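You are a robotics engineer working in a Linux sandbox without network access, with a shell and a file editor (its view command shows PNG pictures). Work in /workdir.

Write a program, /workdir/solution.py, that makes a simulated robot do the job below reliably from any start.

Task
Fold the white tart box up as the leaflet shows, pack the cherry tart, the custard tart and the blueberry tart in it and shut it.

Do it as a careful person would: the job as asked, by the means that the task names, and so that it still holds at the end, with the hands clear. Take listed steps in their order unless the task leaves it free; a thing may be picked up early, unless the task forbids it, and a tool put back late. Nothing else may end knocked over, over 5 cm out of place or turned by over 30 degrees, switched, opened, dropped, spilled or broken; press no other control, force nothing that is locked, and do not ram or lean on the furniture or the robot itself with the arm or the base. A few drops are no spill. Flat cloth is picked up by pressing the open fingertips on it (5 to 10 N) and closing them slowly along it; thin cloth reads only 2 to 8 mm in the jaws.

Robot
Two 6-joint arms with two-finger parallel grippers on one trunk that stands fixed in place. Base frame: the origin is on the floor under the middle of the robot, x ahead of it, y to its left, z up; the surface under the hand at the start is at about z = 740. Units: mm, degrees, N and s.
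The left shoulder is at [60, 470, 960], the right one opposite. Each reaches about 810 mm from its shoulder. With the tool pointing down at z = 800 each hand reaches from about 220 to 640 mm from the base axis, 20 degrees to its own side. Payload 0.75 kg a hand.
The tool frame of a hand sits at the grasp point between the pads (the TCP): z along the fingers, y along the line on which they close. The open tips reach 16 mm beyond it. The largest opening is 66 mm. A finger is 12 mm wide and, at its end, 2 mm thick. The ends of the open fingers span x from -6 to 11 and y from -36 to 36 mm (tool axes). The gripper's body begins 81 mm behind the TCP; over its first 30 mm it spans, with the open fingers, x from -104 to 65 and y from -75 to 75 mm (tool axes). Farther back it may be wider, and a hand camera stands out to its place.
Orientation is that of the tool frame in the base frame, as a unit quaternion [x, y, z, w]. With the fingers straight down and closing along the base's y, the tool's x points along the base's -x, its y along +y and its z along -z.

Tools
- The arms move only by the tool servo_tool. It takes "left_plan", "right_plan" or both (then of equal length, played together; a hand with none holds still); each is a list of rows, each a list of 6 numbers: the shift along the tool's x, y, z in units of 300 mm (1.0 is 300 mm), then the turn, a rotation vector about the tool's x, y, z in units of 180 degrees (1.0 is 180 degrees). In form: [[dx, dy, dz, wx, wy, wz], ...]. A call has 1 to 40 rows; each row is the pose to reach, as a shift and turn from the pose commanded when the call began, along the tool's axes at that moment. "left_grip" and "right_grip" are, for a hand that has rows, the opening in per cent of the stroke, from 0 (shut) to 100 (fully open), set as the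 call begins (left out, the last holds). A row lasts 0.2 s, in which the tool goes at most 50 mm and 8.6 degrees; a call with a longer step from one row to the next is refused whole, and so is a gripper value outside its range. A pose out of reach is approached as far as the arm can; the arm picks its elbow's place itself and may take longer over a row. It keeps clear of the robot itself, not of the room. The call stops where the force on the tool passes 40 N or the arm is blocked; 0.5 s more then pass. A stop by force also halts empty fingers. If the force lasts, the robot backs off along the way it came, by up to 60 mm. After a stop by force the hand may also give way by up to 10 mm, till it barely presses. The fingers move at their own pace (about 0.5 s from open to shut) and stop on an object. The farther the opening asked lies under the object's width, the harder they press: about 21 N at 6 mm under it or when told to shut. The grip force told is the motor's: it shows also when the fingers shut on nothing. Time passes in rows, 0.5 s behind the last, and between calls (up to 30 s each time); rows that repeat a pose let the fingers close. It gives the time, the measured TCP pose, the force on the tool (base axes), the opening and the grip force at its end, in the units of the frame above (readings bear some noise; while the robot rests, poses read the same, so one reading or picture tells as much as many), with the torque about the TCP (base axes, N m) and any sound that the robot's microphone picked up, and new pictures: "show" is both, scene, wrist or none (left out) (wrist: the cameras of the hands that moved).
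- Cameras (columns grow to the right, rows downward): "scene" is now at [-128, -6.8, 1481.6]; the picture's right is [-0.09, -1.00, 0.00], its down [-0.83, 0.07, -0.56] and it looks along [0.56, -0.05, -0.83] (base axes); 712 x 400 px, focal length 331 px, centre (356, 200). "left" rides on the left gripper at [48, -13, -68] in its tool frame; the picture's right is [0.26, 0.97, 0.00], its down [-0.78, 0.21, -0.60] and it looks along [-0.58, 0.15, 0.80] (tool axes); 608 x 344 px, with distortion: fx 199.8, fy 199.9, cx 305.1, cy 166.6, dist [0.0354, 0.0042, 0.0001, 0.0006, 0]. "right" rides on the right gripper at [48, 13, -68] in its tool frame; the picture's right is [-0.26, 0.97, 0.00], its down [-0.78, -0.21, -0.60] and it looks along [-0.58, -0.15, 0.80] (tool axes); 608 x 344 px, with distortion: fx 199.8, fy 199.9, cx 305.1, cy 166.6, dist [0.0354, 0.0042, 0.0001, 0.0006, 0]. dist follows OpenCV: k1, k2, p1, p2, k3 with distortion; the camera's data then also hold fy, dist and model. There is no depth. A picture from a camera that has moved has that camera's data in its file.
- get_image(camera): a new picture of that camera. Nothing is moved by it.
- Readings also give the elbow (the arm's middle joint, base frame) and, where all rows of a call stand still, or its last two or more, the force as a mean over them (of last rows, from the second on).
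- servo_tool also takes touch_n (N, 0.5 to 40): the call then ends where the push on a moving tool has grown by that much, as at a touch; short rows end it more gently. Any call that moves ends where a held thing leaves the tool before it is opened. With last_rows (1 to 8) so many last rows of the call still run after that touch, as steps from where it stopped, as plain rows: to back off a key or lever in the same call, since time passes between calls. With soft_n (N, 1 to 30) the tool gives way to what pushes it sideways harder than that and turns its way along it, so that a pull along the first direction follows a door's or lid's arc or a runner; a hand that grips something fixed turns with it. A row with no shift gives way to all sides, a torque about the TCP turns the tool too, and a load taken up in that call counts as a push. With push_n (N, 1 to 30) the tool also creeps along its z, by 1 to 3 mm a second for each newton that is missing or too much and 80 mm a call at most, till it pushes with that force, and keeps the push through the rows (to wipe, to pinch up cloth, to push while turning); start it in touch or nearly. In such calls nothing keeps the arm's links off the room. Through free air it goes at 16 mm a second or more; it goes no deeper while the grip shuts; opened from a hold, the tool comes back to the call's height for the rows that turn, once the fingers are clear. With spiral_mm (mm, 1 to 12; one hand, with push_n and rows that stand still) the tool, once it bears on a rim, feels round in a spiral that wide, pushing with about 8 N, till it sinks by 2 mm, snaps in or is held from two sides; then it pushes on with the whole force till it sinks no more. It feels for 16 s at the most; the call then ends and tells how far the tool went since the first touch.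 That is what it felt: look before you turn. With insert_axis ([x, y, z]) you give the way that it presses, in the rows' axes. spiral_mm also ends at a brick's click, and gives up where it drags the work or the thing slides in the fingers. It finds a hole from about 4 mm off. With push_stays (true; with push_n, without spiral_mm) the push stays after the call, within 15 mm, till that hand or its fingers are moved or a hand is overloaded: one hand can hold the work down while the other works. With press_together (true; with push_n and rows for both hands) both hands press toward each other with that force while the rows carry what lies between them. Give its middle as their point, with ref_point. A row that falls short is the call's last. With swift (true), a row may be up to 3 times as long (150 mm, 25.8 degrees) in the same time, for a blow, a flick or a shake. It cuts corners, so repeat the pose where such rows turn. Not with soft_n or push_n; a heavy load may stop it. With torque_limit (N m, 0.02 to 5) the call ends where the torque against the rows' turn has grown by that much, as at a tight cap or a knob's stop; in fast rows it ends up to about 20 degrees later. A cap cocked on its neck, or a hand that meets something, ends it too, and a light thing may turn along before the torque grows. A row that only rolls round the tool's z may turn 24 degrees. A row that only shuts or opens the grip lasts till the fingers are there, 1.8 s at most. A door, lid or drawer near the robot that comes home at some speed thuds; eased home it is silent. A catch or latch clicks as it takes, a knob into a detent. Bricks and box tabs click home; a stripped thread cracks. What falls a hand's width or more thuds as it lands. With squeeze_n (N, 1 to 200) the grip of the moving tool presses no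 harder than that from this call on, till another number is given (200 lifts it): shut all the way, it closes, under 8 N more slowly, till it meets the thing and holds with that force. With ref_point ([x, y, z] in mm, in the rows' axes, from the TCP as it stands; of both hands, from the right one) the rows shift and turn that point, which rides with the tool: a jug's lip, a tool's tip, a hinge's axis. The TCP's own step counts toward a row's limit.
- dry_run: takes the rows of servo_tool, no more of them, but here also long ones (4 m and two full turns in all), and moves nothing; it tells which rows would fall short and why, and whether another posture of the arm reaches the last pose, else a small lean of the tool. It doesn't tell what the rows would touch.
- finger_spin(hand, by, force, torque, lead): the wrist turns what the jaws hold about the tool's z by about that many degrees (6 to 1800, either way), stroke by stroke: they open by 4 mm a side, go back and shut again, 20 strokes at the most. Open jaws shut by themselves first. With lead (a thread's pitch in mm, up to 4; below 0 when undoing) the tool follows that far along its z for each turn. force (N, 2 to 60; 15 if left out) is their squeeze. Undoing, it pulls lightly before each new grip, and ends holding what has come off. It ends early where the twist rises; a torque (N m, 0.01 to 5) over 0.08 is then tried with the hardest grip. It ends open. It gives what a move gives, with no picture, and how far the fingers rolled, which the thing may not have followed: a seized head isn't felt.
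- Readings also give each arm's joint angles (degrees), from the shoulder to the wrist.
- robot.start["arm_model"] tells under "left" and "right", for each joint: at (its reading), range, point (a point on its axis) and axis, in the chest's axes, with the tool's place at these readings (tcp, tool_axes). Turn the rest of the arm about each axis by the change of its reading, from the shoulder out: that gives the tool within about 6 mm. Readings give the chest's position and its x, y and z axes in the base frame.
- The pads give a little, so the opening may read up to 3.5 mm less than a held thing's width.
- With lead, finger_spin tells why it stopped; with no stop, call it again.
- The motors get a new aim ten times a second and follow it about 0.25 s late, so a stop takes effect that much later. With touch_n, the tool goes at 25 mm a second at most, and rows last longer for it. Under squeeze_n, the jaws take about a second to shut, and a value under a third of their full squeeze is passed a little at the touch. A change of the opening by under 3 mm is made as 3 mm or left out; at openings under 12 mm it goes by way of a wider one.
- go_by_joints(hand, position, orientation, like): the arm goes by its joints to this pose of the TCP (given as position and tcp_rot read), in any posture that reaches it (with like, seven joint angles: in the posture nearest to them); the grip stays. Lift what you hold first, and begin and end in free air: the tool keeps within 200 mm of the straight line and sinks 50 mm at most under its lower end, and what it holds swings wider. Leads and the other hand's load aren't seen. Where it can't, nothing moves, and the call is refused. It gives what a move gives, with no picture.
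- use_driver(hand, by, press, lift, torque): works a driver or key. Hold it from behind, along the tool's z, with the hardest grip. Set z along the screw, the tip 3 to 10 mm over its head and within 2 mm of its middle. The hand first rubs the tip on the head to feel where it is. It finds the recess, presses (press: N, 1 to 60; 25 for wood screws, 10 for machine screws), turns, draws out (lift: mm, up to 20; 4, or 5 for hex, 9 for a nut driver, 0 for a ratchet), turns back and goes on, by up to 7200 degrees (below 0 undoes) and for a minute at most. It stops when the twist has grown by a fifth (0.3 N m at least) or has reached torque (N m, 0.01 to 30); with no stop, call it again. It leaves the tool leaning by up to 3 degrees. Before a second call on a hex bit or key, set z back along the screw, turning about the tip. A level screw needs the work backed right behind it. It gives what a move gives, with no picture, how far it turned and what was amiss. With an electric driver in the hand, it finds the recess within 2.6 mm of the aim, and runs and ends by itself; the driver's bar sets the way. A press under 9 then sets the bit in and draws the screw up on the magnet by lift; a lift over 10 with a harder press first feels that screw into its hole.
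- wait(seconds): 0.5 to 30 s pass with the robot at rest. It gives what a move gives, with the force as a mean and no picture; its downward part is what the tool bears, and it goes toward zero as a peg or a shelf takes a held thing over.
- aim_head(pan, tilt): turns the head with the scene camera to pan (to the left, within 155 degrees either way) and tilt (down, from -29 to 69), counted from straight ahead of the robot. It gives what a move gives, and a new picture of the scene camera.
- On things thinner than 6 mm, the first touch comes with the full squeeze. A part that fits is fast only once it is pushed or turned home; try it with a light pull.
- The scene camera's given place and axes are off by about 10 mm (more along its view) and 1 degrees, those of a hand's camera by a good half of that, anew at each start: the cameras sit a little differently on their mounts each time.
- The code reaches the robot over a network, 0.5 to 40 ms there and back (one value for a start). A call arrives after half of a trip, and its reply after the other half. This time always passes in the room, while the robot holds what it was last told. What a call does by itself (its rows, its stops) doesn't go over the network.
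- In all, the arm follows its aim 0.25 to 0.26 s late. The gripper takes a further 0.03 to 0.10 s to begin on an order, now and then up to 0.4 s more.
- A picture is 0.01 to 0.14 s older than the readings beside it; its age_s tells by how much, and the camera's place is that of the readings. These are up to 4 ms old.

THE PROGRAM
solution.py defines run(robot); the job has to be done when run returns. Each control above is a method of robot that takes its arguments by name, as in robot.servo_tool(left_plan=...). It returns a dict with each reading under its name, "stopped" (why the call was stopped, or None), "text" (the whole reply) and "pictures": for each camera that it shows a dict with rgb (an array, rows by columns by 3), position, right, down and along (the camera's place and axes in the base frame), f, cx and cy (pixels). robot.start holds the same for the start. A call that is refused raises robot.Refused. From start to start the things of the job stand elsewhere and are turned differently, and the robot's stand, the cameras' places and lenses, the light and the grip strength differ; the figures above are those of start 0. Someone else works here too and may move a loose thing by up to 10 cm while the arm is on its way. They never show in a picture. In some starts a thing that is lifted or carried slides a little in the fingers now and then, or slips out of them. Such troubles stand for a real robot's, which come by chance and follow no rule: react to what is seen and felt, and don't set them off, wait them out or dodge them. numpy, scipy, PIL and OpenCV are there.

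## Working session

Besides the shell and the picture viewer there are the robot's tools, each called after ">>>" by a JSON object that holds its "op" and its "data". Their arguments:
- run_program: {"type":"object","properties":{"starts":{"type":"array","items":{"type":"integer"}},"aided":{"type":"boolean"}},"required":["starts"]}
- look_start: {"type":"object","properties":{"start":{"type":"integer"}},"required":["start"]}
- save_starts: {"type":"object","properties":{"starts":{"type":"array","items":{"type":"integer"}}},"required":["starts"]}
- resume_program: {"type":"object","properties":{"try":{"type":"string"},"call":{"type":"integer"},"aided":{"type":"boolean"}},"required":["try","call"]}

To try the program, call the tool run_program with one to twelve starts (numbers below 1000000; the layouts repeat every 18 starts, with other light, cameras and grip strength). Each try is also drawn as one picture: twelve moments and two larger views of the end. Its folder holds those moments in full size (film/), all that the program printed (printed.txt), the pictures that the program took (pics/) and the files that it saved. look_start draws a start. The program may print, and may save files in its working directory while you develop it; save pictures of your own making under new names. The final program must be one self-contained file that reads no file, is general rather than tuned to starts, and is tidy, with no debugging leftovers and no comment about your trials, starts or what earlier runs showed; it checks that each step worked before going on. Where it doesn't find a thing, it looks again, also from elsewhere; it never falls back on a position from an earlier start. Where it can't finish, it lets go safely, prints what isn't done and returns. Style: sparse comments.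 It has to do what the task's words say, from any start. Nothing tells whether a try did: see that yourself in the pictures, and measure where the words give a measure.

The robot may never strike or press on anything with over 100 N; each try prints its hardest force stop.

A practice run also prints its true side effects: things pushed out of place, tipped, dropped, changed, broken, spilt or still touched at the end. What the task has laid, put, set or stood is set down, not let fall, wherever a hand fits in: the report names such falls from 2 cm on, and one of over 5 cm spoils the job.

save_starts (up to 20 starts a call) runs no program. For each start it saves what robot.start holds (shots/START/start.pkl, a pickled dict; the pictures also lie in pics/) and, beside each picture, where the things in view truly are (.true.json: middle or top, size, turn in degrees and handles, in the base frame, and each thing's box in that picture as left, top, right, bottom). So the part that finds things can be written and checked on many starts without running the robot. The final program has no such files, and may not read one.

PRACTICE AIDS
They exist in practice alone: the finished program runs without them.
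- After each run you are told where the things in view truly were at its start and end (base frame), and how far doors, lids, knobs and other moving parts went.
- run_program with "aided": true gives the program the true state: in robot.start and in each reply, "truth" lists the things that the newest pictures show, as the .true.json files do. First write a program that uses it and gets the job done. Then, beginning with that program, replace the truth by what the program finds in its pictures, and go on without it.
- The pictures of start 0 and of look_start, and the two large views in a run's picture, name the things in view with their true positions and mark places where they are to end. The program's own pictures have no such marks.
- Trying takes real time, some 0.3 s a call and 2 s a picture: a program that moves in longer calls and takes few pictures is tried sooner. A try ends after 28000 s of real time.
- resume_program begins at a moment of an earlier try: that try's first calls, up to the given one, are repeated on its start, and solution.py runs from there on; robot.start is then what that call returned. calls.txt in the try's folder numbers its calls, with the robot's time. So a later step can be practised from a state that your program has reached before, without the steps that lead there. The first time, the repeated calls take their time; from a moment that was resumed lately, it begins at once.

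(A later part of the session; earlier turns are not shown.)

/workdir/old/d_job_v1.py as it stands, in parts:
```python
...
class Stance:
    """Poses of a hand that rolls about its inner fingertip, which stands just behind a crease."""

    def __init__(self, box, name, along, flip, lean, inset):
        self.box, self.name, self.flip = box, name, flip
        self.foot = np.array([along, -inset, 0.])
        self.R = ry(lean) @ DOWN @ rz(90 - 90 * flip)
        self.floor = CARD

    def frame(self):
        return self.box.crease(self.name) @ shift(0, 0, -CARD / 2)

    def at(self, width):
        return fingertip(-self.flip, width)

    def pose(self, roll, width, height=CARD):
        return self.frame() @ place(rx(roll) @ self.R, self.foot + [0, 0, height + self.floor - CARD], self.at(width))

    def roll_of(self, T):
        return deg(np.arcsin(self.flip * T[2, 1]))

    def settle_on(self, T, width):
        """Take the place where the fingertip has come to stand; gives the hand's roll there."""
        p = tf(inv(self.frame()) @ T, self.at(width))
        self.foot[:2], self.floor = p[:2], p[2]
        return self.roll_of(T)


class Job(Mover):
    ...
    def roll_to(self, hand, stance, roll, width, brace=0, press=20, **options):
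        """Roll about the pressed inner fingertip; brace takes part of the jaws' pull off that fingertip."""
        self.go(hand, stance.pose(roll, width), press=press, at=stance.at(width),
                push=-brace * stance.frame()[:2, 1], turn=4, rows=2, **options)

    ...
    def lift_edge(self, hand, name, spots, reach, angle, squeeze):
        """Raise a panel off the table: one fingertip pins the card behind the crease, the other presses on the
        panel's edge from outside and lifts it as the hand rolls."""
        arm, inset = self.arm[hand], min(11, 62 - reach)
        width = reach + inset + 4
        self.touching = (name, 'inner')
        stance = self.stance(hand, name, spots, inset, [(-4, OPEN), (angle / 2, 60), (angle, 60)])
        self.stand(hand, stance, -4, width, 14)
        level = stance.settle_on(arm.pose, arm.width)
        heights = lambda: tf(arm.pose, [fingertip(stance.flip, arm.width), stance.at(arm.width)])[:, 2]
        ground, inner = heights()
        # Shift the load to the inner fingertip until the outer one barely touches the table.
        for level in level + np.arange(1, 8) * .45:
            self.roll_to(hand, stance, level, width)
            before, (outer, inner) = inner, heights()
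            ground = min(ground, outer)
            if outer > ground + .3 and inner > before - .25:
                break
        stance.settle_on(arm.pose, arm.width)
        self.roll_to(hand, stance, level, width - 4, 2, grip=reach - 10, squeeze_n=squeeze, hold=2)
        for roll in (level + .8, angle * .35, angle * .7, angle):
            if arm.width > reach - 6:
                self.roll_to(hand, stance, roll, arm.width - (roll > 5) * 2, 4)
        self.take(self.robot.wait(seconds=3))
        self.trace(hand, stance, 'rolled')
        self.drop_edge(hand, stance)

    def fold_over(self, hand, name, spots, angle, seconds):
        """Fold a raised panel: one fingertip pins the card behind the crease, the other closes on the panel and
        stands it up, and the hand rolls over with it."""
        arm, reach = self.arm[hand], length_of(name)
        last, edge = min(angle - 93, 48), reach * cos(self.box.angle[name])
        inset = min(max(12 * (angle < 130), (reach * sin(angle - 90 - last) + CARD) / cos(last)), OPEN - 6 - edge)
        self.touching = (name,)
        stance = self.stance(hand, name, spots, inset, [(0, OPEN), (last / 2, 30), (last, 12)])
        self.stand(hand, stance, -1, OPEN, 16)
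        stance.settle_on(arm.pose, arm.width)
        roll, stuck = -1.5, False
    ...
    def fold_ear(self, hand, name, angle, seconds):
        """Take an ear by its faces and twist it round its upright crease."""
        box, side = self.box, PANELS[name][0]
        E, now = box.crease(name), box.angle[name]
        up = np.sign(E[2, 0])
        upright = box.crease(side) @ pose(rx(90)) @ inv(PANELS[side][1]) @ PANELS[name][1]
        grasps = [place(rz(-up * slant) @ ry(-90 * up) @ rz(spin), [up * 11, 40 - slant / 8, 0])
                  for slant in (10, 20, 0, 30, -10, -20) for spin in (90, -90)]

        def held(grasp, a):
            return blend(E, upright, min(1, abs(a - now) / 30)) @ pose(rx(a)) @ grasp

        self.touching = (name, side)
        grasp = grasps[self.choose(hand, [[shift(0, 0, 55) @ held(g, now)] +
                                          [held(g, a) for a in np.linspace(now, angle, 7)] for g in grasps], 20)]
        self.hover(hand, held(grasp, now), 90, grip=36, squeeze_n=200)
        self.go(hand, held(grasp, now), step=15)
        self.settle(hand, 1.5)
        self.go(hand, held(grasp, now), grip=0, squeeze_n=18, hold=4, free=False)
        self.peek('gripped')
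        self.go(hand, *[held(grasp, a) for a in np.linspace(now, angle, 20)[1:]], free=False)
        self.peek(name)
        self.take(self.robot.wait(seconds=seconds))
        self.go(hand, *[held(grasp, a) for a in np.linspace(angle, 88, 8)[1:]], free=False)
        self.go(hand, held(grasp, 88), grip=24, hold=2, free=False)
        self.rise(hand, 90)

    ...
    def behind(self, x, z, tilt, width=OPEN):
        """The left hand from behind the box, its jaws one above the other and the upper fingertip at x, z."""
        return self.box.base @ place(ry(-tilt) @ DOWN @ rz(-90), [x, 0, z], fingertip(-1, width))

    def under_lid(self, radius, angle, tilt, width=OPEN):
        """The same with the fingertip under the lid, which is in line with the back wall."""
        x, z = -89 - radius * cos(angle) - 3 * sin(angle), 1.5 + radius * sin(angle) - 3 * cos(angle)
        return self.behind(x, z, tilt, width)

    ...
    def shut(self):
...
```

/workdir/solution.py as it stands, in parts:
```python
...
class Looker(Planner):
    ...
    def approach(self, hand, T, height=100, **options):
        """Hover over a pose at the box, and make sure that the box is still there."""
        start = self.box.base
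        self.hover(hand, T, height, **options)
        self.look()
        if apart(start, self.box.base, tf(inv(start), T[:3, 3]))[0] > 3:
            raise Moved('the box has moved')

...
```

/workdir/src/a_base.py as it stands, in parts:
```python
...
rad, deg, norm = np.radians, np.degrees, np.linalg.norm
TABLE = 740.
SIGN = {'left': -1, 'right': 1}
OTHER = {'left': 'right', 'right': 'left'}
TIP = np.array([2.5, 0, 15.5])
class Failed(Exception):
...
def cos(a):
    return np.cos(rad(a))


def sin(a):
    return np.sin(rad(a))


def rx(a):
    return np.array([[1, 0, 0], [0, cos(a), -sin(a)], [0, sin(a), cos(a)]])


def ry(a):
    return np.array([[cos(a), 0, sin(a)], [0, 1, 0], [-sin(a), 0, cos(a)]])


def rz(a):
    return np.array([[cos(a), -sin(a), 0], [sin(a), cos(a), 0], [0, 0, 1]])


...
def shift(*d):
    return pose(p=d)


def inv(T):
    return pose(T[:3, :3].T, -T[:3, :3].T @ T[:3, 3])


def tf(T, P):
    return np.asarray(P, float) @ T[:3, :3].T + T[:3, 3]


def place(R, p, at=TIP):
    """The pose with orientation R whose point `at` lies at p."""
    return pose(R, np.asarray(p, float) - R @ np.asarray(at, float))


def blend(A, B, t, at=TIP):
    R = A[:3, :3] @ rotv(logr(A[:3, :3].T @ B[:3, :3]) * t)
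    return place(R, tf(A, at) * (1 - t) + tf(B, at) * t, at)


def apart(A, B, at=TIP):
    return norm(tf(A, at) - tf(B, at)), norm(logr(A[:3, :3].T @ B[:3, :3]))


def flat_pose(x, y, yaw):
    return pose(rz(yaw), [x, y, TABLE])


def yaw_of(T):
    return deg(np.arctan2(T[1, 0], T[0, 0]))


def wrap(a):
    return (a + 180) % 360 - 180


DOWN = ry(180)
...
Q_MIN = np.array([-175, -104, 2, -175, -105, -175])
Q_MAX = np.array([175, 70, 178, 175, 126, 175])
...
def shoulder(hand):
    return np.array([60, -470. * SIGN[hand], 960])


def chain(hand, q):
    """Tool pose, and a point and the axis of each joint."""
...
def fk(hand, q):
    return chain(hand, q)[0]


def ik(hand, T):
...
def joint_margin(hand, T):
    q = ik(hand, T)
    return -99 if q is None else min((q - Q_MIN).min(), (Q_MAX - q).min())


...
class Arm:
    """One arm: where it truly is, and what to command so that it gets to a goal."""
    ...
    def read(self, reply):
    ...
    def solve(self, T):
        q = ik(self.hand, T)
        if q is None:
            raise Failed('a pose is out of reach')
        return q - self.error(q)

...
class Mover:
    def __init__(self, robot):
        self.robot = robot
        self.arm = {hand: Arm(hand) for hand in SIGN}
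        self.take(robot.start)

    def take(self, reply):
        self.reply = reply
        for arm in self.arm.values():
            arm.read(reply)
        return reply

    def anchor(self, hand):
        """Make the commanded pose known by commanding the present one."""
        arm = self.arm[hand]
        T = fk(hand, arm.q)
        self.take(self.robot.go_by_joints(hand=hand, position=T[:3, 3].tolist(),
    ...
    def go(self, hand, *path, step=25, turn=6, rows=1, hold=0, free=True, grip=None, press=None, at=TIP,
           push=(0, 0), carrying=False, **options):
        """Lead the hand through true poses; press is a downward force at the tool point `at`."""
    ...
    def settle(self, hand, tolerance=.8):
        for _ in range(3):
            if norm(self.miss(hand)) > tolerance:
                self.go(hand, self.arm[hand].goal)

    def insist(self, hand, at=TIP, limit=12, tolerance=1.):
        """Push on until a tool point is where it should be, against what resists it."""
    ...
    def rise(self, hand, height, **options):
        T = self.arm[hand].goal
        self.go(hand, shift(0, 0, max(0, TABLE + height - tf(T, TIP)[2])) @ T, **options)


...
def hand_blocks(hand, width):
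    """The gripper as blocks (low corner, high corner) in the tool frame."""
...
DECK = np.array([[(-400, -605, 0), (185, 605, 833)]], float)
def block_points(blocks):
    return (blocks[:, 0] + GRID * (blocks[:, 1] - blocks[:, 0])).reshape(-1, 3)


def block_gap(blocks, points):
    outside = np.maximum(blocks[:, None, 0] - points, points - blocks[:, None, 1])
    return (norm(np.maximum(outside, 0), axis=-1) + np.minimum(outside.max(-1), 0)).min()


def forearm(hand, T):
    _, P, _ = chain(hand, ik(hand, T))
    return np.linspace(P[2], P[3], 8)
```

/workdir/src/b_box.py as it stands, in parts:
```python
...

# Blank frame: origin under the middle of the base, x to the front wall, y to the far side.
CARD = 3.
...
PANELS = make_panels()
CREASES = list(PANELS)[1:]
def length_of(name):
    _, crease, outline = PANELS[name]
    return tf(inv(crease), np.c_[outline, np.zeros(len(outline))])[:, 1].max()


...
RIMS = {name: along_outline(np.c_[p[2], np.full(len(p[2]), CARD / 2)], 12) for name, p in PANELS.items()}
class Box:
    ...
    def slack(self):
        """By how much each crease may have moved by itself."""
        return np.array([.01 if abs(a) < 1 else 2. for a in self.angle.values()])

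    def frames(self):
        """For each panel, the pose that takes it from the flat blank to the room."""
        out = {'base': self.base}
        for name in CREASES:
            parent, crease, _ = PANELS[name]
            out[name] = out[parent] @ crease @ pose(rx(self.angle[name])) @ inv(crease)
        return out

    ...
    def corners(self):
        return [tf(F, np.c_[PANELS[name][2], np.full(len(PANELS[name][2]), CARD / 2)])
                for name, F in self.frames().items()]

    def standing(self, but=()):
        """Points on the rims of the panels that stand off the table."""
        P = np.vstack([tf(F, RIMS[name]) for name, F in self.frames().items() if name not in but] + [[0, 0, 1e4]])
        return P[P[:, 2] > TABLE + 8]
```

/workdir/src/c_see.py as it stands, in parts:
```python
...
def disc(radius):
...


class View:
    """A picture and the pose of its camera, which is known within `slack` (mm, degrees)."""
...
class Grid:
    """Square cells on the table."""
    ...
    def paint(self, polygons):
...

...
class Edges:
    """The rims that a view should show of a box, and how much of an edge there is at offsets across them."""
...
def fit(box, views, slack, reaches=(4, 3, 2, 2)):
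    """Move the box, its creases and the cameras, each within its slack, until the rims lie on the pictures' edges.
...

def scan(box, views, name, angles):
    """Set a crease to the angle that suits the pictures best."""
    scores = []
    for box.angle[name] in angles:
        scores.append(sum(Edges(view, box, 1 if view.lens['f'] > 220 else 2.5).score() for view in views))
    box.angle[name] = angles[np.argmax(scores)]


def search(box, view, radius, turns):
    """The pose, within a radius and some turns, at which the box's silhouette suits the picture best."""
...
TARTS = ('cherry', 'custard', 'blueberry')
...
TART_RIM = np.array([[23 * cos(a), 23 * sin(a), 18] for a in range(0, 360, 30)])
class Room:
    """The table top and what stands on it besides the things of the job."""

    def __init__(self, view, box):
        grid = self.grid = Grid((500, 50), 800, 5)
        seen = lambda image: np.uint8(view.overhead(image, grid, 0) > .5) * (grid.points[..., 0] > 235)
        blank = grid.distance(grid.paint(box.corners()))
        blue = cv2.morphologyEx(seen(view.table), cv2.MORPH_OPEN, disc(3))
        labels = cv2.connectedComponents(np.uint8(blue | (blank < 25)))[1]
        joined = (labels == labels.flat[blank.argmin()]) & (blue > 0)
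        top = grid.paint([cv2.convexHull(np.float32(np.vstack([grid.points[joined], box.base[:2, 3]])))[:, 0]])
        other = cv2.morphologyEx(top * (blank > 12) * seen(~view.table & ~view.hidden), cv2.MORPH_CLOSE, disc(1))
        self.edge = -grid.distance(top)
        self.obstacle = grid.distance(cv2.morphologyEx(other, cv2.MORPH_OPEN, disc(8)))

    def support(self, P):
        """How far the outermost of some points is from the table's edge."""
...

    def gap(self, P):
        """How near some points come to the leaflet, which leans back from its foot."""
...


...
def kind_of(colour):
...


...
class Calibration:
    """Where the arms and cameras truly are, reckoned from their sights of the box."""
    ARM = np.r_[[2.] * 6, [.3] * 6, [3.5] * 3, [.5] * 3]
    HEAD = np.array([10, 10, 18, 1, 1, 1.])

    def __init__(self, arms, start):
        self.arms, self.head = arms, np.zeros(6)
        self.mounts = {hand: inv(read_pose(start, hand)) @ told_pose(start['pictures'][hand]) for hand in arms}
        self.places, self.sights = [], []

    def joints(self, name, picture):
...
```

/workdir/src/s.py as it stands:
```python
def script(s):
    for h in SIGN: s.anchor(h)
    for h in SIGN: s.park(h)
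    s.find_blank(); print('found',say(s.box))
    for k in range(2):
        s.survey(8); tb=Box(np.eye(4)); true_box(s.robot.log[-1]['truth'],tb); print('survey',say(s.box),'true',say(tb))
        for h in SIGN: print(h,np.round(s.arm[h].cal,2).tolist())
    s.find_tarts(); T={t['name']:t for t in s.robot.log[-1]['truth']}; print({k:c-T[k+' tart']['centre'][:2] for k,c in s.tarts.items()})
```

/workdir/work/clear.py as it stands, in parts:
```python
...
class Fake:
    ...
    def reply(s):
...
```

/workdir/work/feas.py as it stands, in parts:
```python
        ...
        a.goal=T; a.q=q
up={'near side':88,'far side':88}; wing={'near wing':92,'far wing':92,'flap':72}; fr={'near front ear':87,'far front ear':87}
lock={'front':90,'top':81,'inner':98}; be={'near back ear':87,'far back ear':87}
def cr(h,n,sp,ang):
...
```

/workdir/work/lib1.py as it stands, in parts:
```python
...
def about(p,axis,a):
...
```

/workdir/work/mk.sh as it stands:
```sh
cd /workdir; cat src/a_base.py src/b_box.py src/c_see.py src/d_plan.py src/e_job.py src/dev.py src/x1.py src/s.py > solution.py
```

View /workdir/work/a.png

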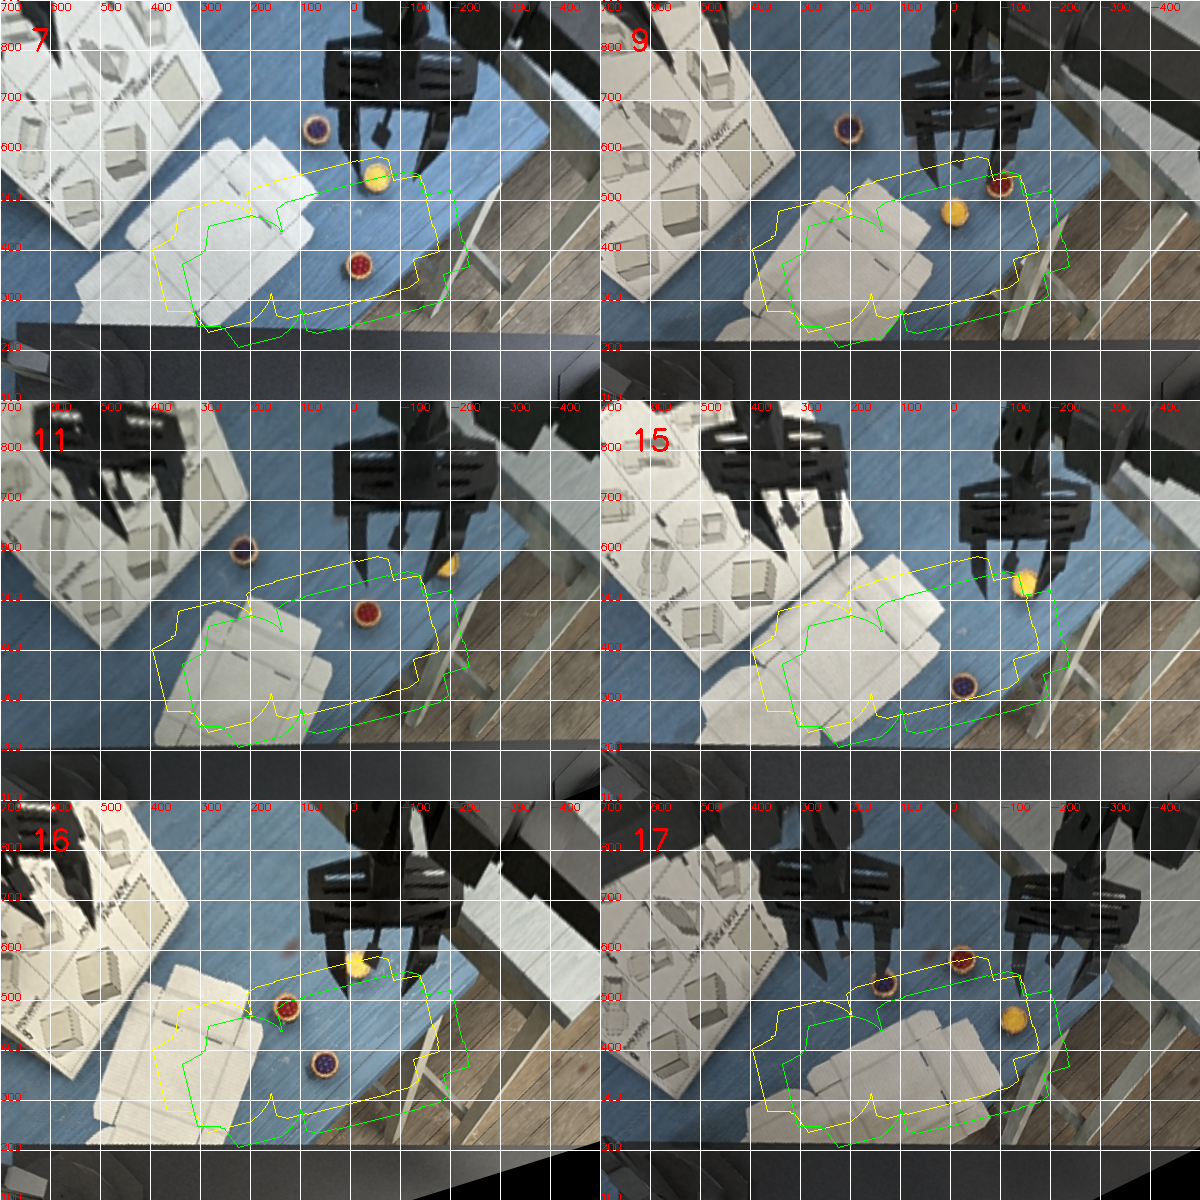

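```bash
cd /workdir && cat > work/fm.py <<'E'
import pickle,sys
R=pickle.load(open('work/feas.pkl','rb'))
ys=list(range(-50,176,25))
for grp in (['far'],['near'],['inR'],['fear','holdL'],['lock','holdL'],['bear','holdR'],['fw','nw','flap'],['lid','holdR2','shut']):
    print('+'.join(grp),' y=',ys)
    for x in range(380,461,20):
        print(x,' | '.join('%d: '%a+' '.join('%2d'%max(-9,min(R[x,y,a][g] for g in grp)) if min(R[x,y,a][g] for g in grp)>0 else ' .' for y in ys) for a in (-90,-80,-70,-60)))
E
python3 work/fm.py
```

```text
far  y= [-50, -25, 0, 25, 50, 75, 100, 125, 150, 175]
380 -90:  .  1  7  8  8 12 16 19 17 14 | -80:  6  6  6 11 14 18 20 22 20 18 | -70:  6  8 13 16 19 20 20 20 20 20 | -60:  6 11 15 18 18 18 18 18 18 18
400 -90:  .  .  1  7  8  8 12 15 18 15 | -80:  0  6  6  6 10 14 17 20 21 19 | -70:  8  7  9 13 16 19 22 24 25 23 | -60:  9  9 13 17 20 22 24 24 24 24
420 -90:  .  .  .  0  6  7  7 11 14 16 | -80:  .  0  6  6  6 10 13 16 18 20 | -70:  6  9  8  9 13 16 18 21 23 24 | -60:  7  7 11 15 18 21 23 25 27 28
440 -90:  .  .  .  .  .  4  5  6  9 12 | -80:  .  .  .  5  5  9  9 12 15 17 | -70:  .  6  9  8  8 12 15 17 19 21 | -60: 10  9  7 11 15 17 20 22 24 25
460 -90:  .  .  .  .  .  .  2  6  7  7 | -80:  .  .  .  .  4  8  8  7 10 13 | -70:  .  .  5  9  8  7 10 13 16 18 | -60:  5  7  8  6 10 14 16 19 20 22
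near  y= [-50, -25, 0, 25, 50, 75, 100, 125, 150, 175]
380 -90:  .  .  .  .  .  .  .  .  .  . | -80:  .  .  .  .  0  0  1  2  2  3 | -70:  .  .  0  2  4  4  5  6  6  6 | -60:  .  2  3  6  7  9  9  9  9  9
400 -90:  .  1  5  5  5  5  5  5  5  5 | -80:  1  2  3  3  4  6  5  5  5  5 | -70:  0  3  3  5  6  6  7  7  7  7 | -60:  4  4  6  7  7  7  7  7  7  7
420 -90:  .  .  1  5  7  8  8 11 12 12 | -80:  .  3  5  6  6  7  7  7  7  7 | -70:  4  7  6  6  7  6  7  7  7  7 | -60:  7  6  7  7  7  7  7  7  7  7
440 -90:  .  .  .  1  4  7  7  8 10 12 | -80:  .  .  3  6  6  6  9 11 13 13 | -70:  1  5  8  7  7  8 10  6  8 10 | -60:  5  9  8  7 10 13 14 14 14 14
460 -90:  .  .  .  .  0  3  6  6  6  9 | -80:  .  .  .  3  5  6  8  8 10 12 | -70:  .  1  5  7  7  7  7  9 10 13 | -60:  1  6  9  8  7 10 12 14 16  6
inR  y= [-50, -25, 0, 25, 50, 75, 100, 125, 150, 175]
380 -90: 25 25 25 25 16 16 22 19 14  9 | -80: 14 17 20 28 26 26 24 15 10  3 | -70: 31 28  9 14 20 22 21  9  1  . | -60: 26 24 21 22 23  8 10  .  .  .
400 -90: 25 28 31 27 23 23 20 16 12  6 | -80: 13 16 19 26 28 25 16 12  6  . | -70: 28 26  8 12 18 20 10  4  .  . | -60: 23 21 22 19 20  6  0  .  .  .
420 -90: 24 27 29 25 28 21 18 13  8  0 | -80: 12 15 21 27 26 23 13  8  0  . | -70: 25 23  8 13 16 19  6  .  .  . | -60: 20 18 19 20  2  5  .  .  .  .
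440 -90: 23 26 30 27 26 19 15 10  4  . | -80: 11 14 20 26 24 14  9  3  .  . | -70: 23 24  9 12 14  7  .  .  .  . | -60: 17 19 20 17  1  .  .  .  .  .
460 -90: 22 29 26 27 19 16 11  6  .  . | -80: 10 15 22 24 21 10  4  .  .  . | -70: 23 21  7 10 13  0  .  .  .  . | -60: 17 15 17 14  0  .  .  .  .  .
fear+holdL  y= [-50, -25, 0, 25, 50, 75, 100, 125, 150, 175]
380 -90: 15 15 15  9  1  .  .  .  .  . | -80: 15 13  8  1  .  .  .  .  .  . | -70:  9  7  4  .  .  .  .  .  .  . | -60:  .  2  .  .  .  .  .  .  .  .
400 -90: 19 15 10  3  .  .  .  .  .  . | -80: 14  9  4  .  .  .  .  .  .  . | -70:  7  7  .  .  .  .  .  .  .  . | -60:  2  .  .  .  .  .  .  .  .  .
420 -90: 15 11  4  .  .  .  .  .  .  . | -80:  9  6  .  .  .  .  .  .  .  . | -70:  8  .  .  .  .  .  .  .  .  . | -60:  .  .  .  .  .  .  .  .  .  .
440 -90: 10  5  .  .  .  .  .  .  .  . | -80:  6  .  .  .  .  .  .  .  .  . | -70:  3  .  .  .  .  .  .  .  .  . | -60:  .  .  .  .  .  .  .  .  .  .
460 -90:  6  .  .  .  .  .  .  .  .  . | -80:  .  .  .  .  .  .  .  .  .  . | -70:  .  .  .  .  .  .  .  .  .  . | -60:  .  .  .  .  .  .  .  .  .  .
lock+holdL  y= [-50, -25, 0, 25, 50, 75, 100, 125, 150, 175]
380 -90: 23 22 21 19 15 11  4  .  .  . | -80: 15 14 13 13 13  8  0  .  .  . | -70:  9  7  6  5  5  4  .  .  .  . | -60:  .  2  0  .  .  .  .  .  .  .
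400 -90: 22 24 21 17 13  7  0  .  .  . | -80: 18 16 15 15 10  4  .  .  .  . | -70: 11  9  8  7  7  .  .  .  .  . | -60:  2  5  2  0  .  .  .  .  .  .
420 -90: 20 22 18 14  9  3  .  .  .  . | -80: 20 19 16 12  6  0  .  .  .  . | -70: 14 12 10  9  2  .  .  .  .  . | -60:  5  5  4  2  .  .  .  .  .  .
440 -90: 17 19 15 11  5  .  .  .  .  . | -80: 20 17 13  8  1  .  .  .  .  . | -70: 15 14 10  4  .  .  .  .  .  . | -60:  1  0  .  .  .  .  .  .  .  .
460 -90: 14 16 12  7  .  .  .  .  .  . | -80: 17 14  9  3  .  .  .  .  .  . | -70: 11 10  5  0  .  .  .  .  .  . | -60:  .  .  .  .  .  .  .  .  .  .
bear+holdR  y= [-50, -25, 0, 25, 50, 75, 100, 125, 150, 175]
380 -90:  1  9 15 15 15 15 15 15 15 15 | -80: 10  9  7 10 12 12 12 12 12 11 | -70:  7  7  7  7  7  7  7  7  7  . | -60:  3  3  3  3  3  3  3  3  .  .
400 -90:  .  3 10 15 19 20 20 20 19 14 | -80:  6 10 11 13 14 15 16 16 13  7 | -70: 11 11 11 11 11 11 11  9  3  . | -60: 10 10 10 10 10 10  4  .  .  .
420 -90:  .  .  4 11 15 19 22 20 16 11 | -80:  .  7 12 15 16 17 19 14  9  1 | -70:  8 14 14 14 13 11  9  5  .  . | -60: 12 12 12 12 11  5  .  .  .  .
440 -90:  .  .  .  5 10 14 18 17 13  6 | -80:  .  .  7 12 16 19 15 10  3  . | -70:  2  9 14 12 10  8  5  .  .  . | -60: 11 15 14 10  5  .  .  .  .  .
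460 -90:  .  .  .  .  6  9 13 14  8  . | -80:  .  .  .  7 12 15 11  5  .  . | -70:  .  3  9 10  8  6  .  .  .  . | -60:  5 11  9  4  .  .  .  .  .  .
fw+nw+flap  y= [-50, -25, 0, 25, 50, 75, 100, 125, 150, 175]
380 -90:  0  0  0  0  0  0  0  0  0  0 | -80:  .  .  .  .  .  .  .  .  .  . | -70:  .  .  .  .  .  .  .  .  .  . | -60:  .  .  .  .  .  .  .  .  .  .
400 -90:  7  7  7  7  7  7  7  7  7  7 | -80:  .  .  .  .  .  .  .  .  .  . | -70:  .  .  .  .  .  .  .  .  .  . | -60:  .  .  .  .  .  .  .  .  .  .
420 -90:  6  9 11 13 11  9  9 11  9  7 | -80:  3  3  3  3  3  3  3  3  3  3 | -70:  .  .  .  .  .  .  .  .  .  . | -60:  .  .  .  .  .  .  .  .  .  .
440 -90:  6  8  8 10 12 10  8  9 10  8 | -80:  7  7  7  7  7  7  7  7  7  7 | -70:  1  1  1  1  1  1  1  1  1  1 | -60:  .  .  .  .  .  .  .  .  .  .
460 -90:  5  6  7  6  8 10 10  8  9  7 | -80:  7 10 12 13 13 13 10  8  9  7 | -70:  5  5  5  5  5  5  5  5  5  5 | -60:  1  1  1  1  1  1  1  1  1  1
lid+holdR2+shut  y= [-50, -25, 0, 25, 50, 75, 100, 125, 150, 175]
380 -90: 14 11 18 21 17 13  7  .  .  . | -80: 10 13 14 15 15 10  4  .  .  . | -70:  .  .  .  .  .  .  .  .  .  . | -60:  .  .  .  .  .  .  .  .  .  .
400 -90: 17 18 13 19 15 10  3  .  .  . | -80: 14 13 15 16 12  7  .  .  .  . | -70:  3  3  3  3  3  2  .  .  .  . | -60:  .  .  .  .  .  .  .  .  .  .
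420 -90: 15 17 18 14 12  6  .  .  .  . | -80:  9 10 14 13  9  2  .  .  .  . | -70:  6  7  8  9  5  .  .  .  .  . | -60:  .  .  .  .  .  .  .  .  .  .
440 -90: 13 15 16 13  8  1  .  .  .  . | -80: 11 12 13 10  4  .  .  .  .  . | -70:  7  8  9  6  .  .  .  .  .  . | -60:  .  .  .  .  .  .  .  .  .  .
460 -90: 11 13 14  9  4  .  .  .  .  . | -80: 13 14 11  6  .  .  .  .  .  . | -70:  9  4  7  0  .  .  .  .  .  . | -60:  .  0  1  .  .  .  .  .  .  .
```

```bash
cd /workdir && cat > work/q1.py <<'E'
exec(open('work/hd.py').read())
L=pickle.load(open('runs/059_start16/log.pkl','rb'))
for i in range(8,len(L)):
    r=L[i]
    if r['call']=='servo_tool':
        T=r['goal']['left']; q=ik('left',T); P=tf(T,block_points(hand_blocks('left',66))); _,J,_=chain('left',q)
        print(i,tf(T,TIP),T[:3,2]*100,q.round(),'deck',round(block_gap(DECK,P)),'axis',norm(P[:,:2]-shoulder('left')[:2],axis=1).min().round(),'wrist',J[3],'elbow',J[2])
print(L[-1]['text'][:600])
E
OMP_NUM_THREADS=1 python3 work/q1.py
```

```text
10 [223.2 509.  892.3] [ 33.5 -57.9 -74.3] [ -60.  -16.  151.   37.   74. -125.] deck 63 axis 85.0 wrist [ 152.6  632.5 1053.9] elbow [  46.9  447.1 1264.7]
12 [285.5 310.1 917.5] [ 66.9   0.  -74.3] [  63.  -23.  150.  -56.   46. -123.] deck 83 axis 89.0 wrist [ 140.1  311.9 1076.3] elbow [  32.9  523.5 1259.9]
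14 [485.3 341.9 849.5] [-37.5  -0.  -92.7] [  14.   40.   70.    5.   92. -121.] deck 271 axis 399.0 wrist [ 564.3  340.2 1049.8] elbow [ 291.   410.5 1151.5]
16 [373.4 486.8 921.4] [-33.5 -57.9 -74.3] [-20.  18. 101.  25.  95.  19.] deck 179 axis 282.0 wrist [ 446.9  612.8 1079.8] elbow [ 201.3  522.2 1226.2]
18 [365.6 268.5 836.4] [ 33.5  57.9 -74.3] [ 54.  26. 107. -40.  72.  31.] deck 98 axis 309.0 wrist [295.4 142.1 996. ] elbow [ 168.6  318.7 1202.7]
20 [508.  303.5 948.2] [-37.5   0.  -92.7] [ 17.  45.  42.   7. 114. 109.] deck 315 axis 433.0 wrist [ 588.6  306.  1147.8] elbow [ 302.6  394.7 1130.4]
22 [303.2 393.7 863.6] [ 18.7 -32.4 -92.7] [  1. -15. 147.  30.  40. 114.] deck 83 axis 120.0 wrist [ 261.2  465.1 1062.3] elbow [  40.3  470.5 1265.2]
24 [144.4 367.8 891.8] [ 66.9   0.  -74.3] [119. -33. 163. -37.  78. 136.] deck 56 axis 27.0 wrist [   2.2  367.8 1053.5] elbow [ 116.5  569.9 1243.5]
clock: 60.9
left_position: [163.7, 369.5, 901.8]
left_tcp_rot: [-0.153, 0.95, 0.071, 0.262]
left_force: [0.3, -2.4, -0.7]
left_wrist_torque: [-0.04, 0.02, -0.04]
left_gripper_width: 65.9
left_finger_force: 0.0
left_joint angles: [86.6, -29.9, 0.0, 156.2, -31.4, 69.2, 120.3]
left_elbow: [53.9, 568.0, 1250.1]
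left hand out of reach, approached as far as the arm can: row 30 (row 30: the arm would meet the robot's body; short by 6.0 mm and 5.0 degrees)
right_position: [301.4, -441.5, 963.4]
right_tcp_rot: [0.0, 1.0, -0.001, -0.006]
right_force: [-0.4, -0.1, 0.0]
right_wrist_torque: [0.02, 0.02, 0.
```

```bash
cd /workdir && python3 - <<'E'
import re
def sub(f,a,b,n=1):
    s=open(f).read(); assert a in s,(f,a); open(f,'w').write(s.replace(a,b,n))
# base: sounds, wait
sub('src/a_base.py',"""        self.arm = {hand: Arm(hand) for hand in SIGN}
        self.take(robot.start)

    def take(self, reply):
        self.reply = reply
        for arm in self.arm.values():
            arm.read(reply)
        return reply
""","""        self.arm = {hand: Arm(hand) for hand in SIGN}
        self.clicks = 0
        self.take(robot.start)

    def take(self, reply):
        self.clicks += str(reply.get('heard')).count('click')
        for arm in self.arm.values():
            arm.read(reply)
        return reply

    def wait(self, seconds):
        self.take(self.robot.wait(seconds=seconds))
""")
sub('src/b_box.py',"""    def standing(self, but=()):
        \"\"\"Points on the rims of the panels that stand off the table.\"\"\"
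        P = np.vstack([tf(F, RIMS[name]) for name, F in self.frames().items() if name not in but] + [[0, 0, 1e4]])
        return P[P[:, 2] > TABLE + 8]
""","""    def rims(self, but=()):
        return np.vstack([tf(F, RIMS[name]) for name, F in self.frames().items() if name not in but])


def span(name, low, high):
    return [{name: angle} for angle in np.arange(low, high + 1, 4.)]
""")
sub('src/c_see.py',"""def scan(box, views, name, angles):
    \"\"\"Set a crease to the angle that suits the pictures best.\"\"\"
    scores = []
    for box.angle[name] in angles:
        scores.append(sum(Edges(view, box, 1 if view.lens['f'] > 220 else 2.5).score() for view in views))
    box.angle[name] = angles[np.argmax(scores)]
""","""def scan(box, views, guesses):
    \"\"\"Set some creases to the guess that suits the pictures best.\"\"\"
    def score(guess):
        shape = Box(box.base, {**box.angle, **guess})
        return sum(Edges(view, shape, 1 if view.lens['f'] > 220 else 2.5).score() for view in views)

    box.angle.update(max(guesses, key=score))
""")
sub('src/c_see.py',"""    def __init__(self, view, box):
        grid = self.grid = Grid((500, 50), 800, 5)
        seen = lambda image""","""    def __init__(self):
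        self.grid = Grid((500, 50), 800, 5)
        self.outline = np.zeros((0, 2))
        self.obstacle = np.full(self.grid.shape, 999.)

    def add(self, view, box):
        grid = self.grid
        seen = lambda image""")
sub('src/c_see.py',"""        top = grid.paint([cv2.convexHull(np.float32(np.vstack([grid.points[joined], box.base[:2, 3]])))[:, 0]])
""","""        self.outline = cv2.convexHull(np.float32(np.vstack([grid.points[joined], box.base[:2, 3], self.outline])))[:, 0]
        top = grid.paint([self.outline])
""")
sub('src/c_see.py',"""        self.obstacle = grid.distance(cv2.morphologyEx(other, cv2.MORPH_OPEN, disc(8)))
""","""        self.obstacle = np.minimum(self.obstacle, grid.distance(cv2.morphologyEx(other, cv2.MORPH_OPEN, disc(8))))
""")
sub('src/c_see.py',"ARM = np.r_[[2.] * 6, [.3] * 6, [3.5] * 3, [.5] * 3]","ARM = np.r_[2, .7, .7, 3, 2, 2, [.2] * 6, 3.5, 3.5, 6, [.5] * 3]")
E
cat > src/d_plan.py <<'E'


# ---------------------------------------------------------------- moving about

OPEN = 66.
PARK = {hand: place(DOWN, [300, -440 * SIGN[hand], 950]) for hand in SIGN}


def best(choices, rate):
    """The first choice with room enough, else the roomiest, and its room."""
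    found = None, -np.inf
    for choice in choices:
        room = rate(choice)
        if room > found[1]:
            found = choice, room
        if room >= 0:
            break
    return found


def need(found):
    choice, room = found
    if room < -27:
        raise Failed('a hand finds no room for its work')
    return choice


class Planner(Mover):
    def __init__(self, robot):
        super().__init__(robot)
        self.box, self.room, self.tarts = None, Room(), {}

    def things(self, but):
        """Points on what stands about and is not to be touched."""
        P = [TART_RIM + [*centre, TABLE] for kind, centre in self.tarts.items() if kind not in but]
        P = np.vstack(P + [[[0, 0, 1e4]]] + ([self.box.rims(but)] if self.box else []))
        return P[P[:, 2] > TABLE + 8]

    def ease(self, hand, path, width=OPEN, touching=()):
        """How much room the tightest pose of a path leaves; under 0 it is too tight."""
        joints = [ik(hand, T) for T in path]
        if any(q is None for q in joints) or abs(np.diff(joints + joints[-1:], axis=0)).max() > 150:
            return -999
        limit = min(min((q - Q_MIN).min(), (Q_MAX - q).min(), q[4] - 8, q[2] - 20) for q in joints)
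        if limit < 1:
            return limit - 100
        other = self.arm[OTHER[hand]]
        own, theirs = hand_blocks(hand, width), hand_blocks(other.hand, other.width)
        points, their_points = block_points(own), tf(other.goal, block_points(theirs))
        their_arm, things = forearm(other.hand, other.goal), self.things(touching)
        room = [4 * (limit - 7)]
        for T in path:
            back, there = inv(T), tf(T, points)
            room += [block_gap(DECK, there) - 25, norm((there - shoulder(hand))[:, :2], axis=1).min() - 95,
                     tf(T, block_points(own[:4]))[:, 2].min() - TABLE - 5,
                     2 * (block_gap(own, tf(back, things)) - 8), self.room.gap(there) - 20]
            if apart(T, other.goal)[0] < 500:
                room += [block_gap(own, tf(back, their_points)) - 30, block_gap(own, tf(back, their_arm)) - 65,
                         block_gap(theirs, tf(inv(other.goal), there)) - 30,
                         block_gap(theirs, tf(inv(other.goal), forearm(hand, T))) - 65]
        return min(room)

    def swing(self, hand, T, **options):
        """Go to T through free air, by way of the hand's own side or from higher up if need be."""
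        start = self.arm[hand].goal
        home = tf(PARK[hand], TIP)

        def leg(A, B):
            a, b = ik(hand, A), ik(hand, B)
            if a is None or b is None:
                return [B]
            n = int(max(abs(b - a).max() / 7, apart(A, B)[0] / 40)) + 1
            return [place(fk(hand, q)[:3, :3], p) for q, p in
                    zip(np.linspace(a, b, n + 1)[1:], np.linspace(tf(A, TIP), tf(B, TIP), n + 1)[1:])]

        def drawn_back(A, share, up):
            p, q = tf(A, TIP), ik(hand, A)
            p = p + (home - p) * share + [0, 0, up]
            turn = deg(np.arctan2(*(p - shoulder(hand))[1::-1])) - SIGN[hand] * q[0]
            return place(rz(turn) @ A[:3, :3], p)

        if ik(hand, T) is None:
            raise Failed('a pose is out of reach')
        routes = [[]] + [[drawn_back(start, s, up), drawn_back(T, s, up)]
                         for s, up in ((.2, 0), (.25, 20), (0, 70), (.5, 30), (1, 0), (.3, 130))]
        paths = [sum((leg(A, B) for A, B in zip([start] + route, route + [T])), []) for route in routes]
        ends = min(0, self.ease(hand, [start]), self.ease(hand, [T]))
        path = need(best(paths, lambda path: self.ease(hand, path[1:-1:2] or path) - max(ends, -40)))
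        self.go(hand, *path, step=45, turn=8, **options)

    def parked(self, hand):
        return apart(self.arm[hand].goal, PARK[hand])[0] < 5

    def park(self, hand):
        if not self.parked(hand):
            self.rise(hand, 100)
            self.swing(hand, PARK[hand], grip=OPEN, squeeze_n=200)

    def hover(self, hand, T, height=100, **options):
        self.rise(hand, height, carrying=options.get('carrying', False))
        self.swing(hand, shift(0, 0, TABLE + height - tf(T, TIP)[2]) @ T, **options)

    def retreat(self, hand):
        """Let go of whatever the hand presses or holds, back it out and park it."""
        arm = self.arm[hand]
        if arm.press:
            self.go(hand, shift(0, 0, 4) @ arm.goal, press=0, rows=3)
        if arm.grip_force > 2 and arm.width > .8:
            self.go(hand, arm.goal, grip=arm.width + 16, squeeze_n=200, hold=2, free=False)
        if not self.parked(hand) and block_gap(hand_blocks(hand, arm.width), tf(inv(arm.goal), self.things(()))) < 30:
            backs = [arm.goal @ shift(0, 0, -far) for far in (60 + 60 * norm(arm.goal[:2, 2]), 50, 25, 0)]
            self.go(hand, best(backs, lambda T: joint_margin(hand, T) - 1)[0])
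        self.park(hand)

    def clear_hands(self):
        for hand in sorted(SIGN, key=lambda hand: self.arm[hand].press):
            self.retreat(hand)


# ---------------------------------------------------------------- looking

class Looker(Planner):
    def __init__(self, robot):
        super().__init__(robot)
        self.calibration = Calibration(self.arm, robot.start)

    def view(self, name, slack=None):
        picture = self.robot.get_image(camera=name)['pictures'][name]
        camera = self.calibration.camera(name, self.calibration.joints(name, picture))
        return View(picture, camera, slack or ((.5, .04) if name == 'scene' else (.5, .15)))

    def find_blank(self):
        for pan in (0, 25, -25):
            self.robot.aim_head(pan=pan, tilt=56)
            view, box = self.view('scene', (10, 1)), Box(flat_pose(420, 80, 0))
            box.base = search(box, view, 400, range(0, 360, 5))
            if fit(box, [view], np.r_[30, 30, 10, box.slack()], (8, 6, 4, 3, 2, 2))[1] > .5:
                self.box = box
                return self.room.add(view, box)
        raise Failed('the flat box is not found')

    def sight(self, name):
        """Add a picture of the box to the calibration, if the box is plain in it."""
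        view, box = self.view(name, (15, 3)), Box(self.box.base, self.box.angle)
        view.camera = box.base @ inv(search(box, view, 70, range(-12, 13, 3))) @ view.camera
        told, share = fit(box, [view], np.r_[[.001] * 3, box.slack()], (16, 12, 8, 4, 3, 2, 2)[2 * (name == 'scene'):])
        if share > .5:
            self.calibration.add(name, view, box, told)

    def viewpoints(self, hand, count):
        """Poses that show the box to a hand's camera from postures as unlike as can be."""
        leans = [(0, 0)] + [(lean, way) for lean in (22, 42) for way in range(0, 360, 60)]
        poses = [place(rz(way) @ ry(lean) @ rz(spin - way) @ DOWN, target, [-20, 0, distance])
                 for target in tf(self.box.base, [[70, 0, 0], [-50, 0, 0], [-170, 0, 0]]) if target[0] > 290
                 for lean, way in leans for spin in range(0, 360, 45) for distance in (140, 240)]
        poses = [T for T in poses
                 if joint_margin(hand, T) > 10 and (abs(ik(hand, T)[3:] - [0, 75, 0]) < [70, 50, 140]).all()]
        postures = np.reshape([ik(hand, T) for T in poses], (-1, 6)) * [2, 2, 2, 1.5, 2, 1]
        chosen, unlike = [], norm(postures - postures.sum(0) / max(1, len(poses)), axis=1) + 500
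        while len(chosen) < count and unlike.max(initial=0) > 0:
            i = unlike.argmax()
            unlike[i] = 0
            if self.ease(hand, [shift(0, 0, -30) @ poses[i]]) >= 0:
                chosen.append(poses[i])
                unlike = np.minimum(unlike, norm(postures - postures[i], axis=1))
        return sorted(chosen, key=lambda T: ik(hand, T)[5])

    def tour(self, hand, count):
        """Lead a hand round its viewpoints, leaving out those that it can't get to."""
        for T in self.viewpoints(hand, count):
            try:
                self.swing(hand, T, grip=OPEN)
            except Failed:
                continue
            yield
        self.park(hand)

    def survey(self, count):
        """Calibrate both arms and the head on the box where it lies."""
        calibration = self.calibration
        self.clear_hands()
        for hand in SIGN:
            for _ in range(3):
                before, start = len(calibration.sights), self.box.base
                calibration.places.append([*start[:2, 3], yaw_of(start)])
                self.sight('scene')
                for _ in self.tour(hand, count):
                    self.sight(hand)
                self.look()
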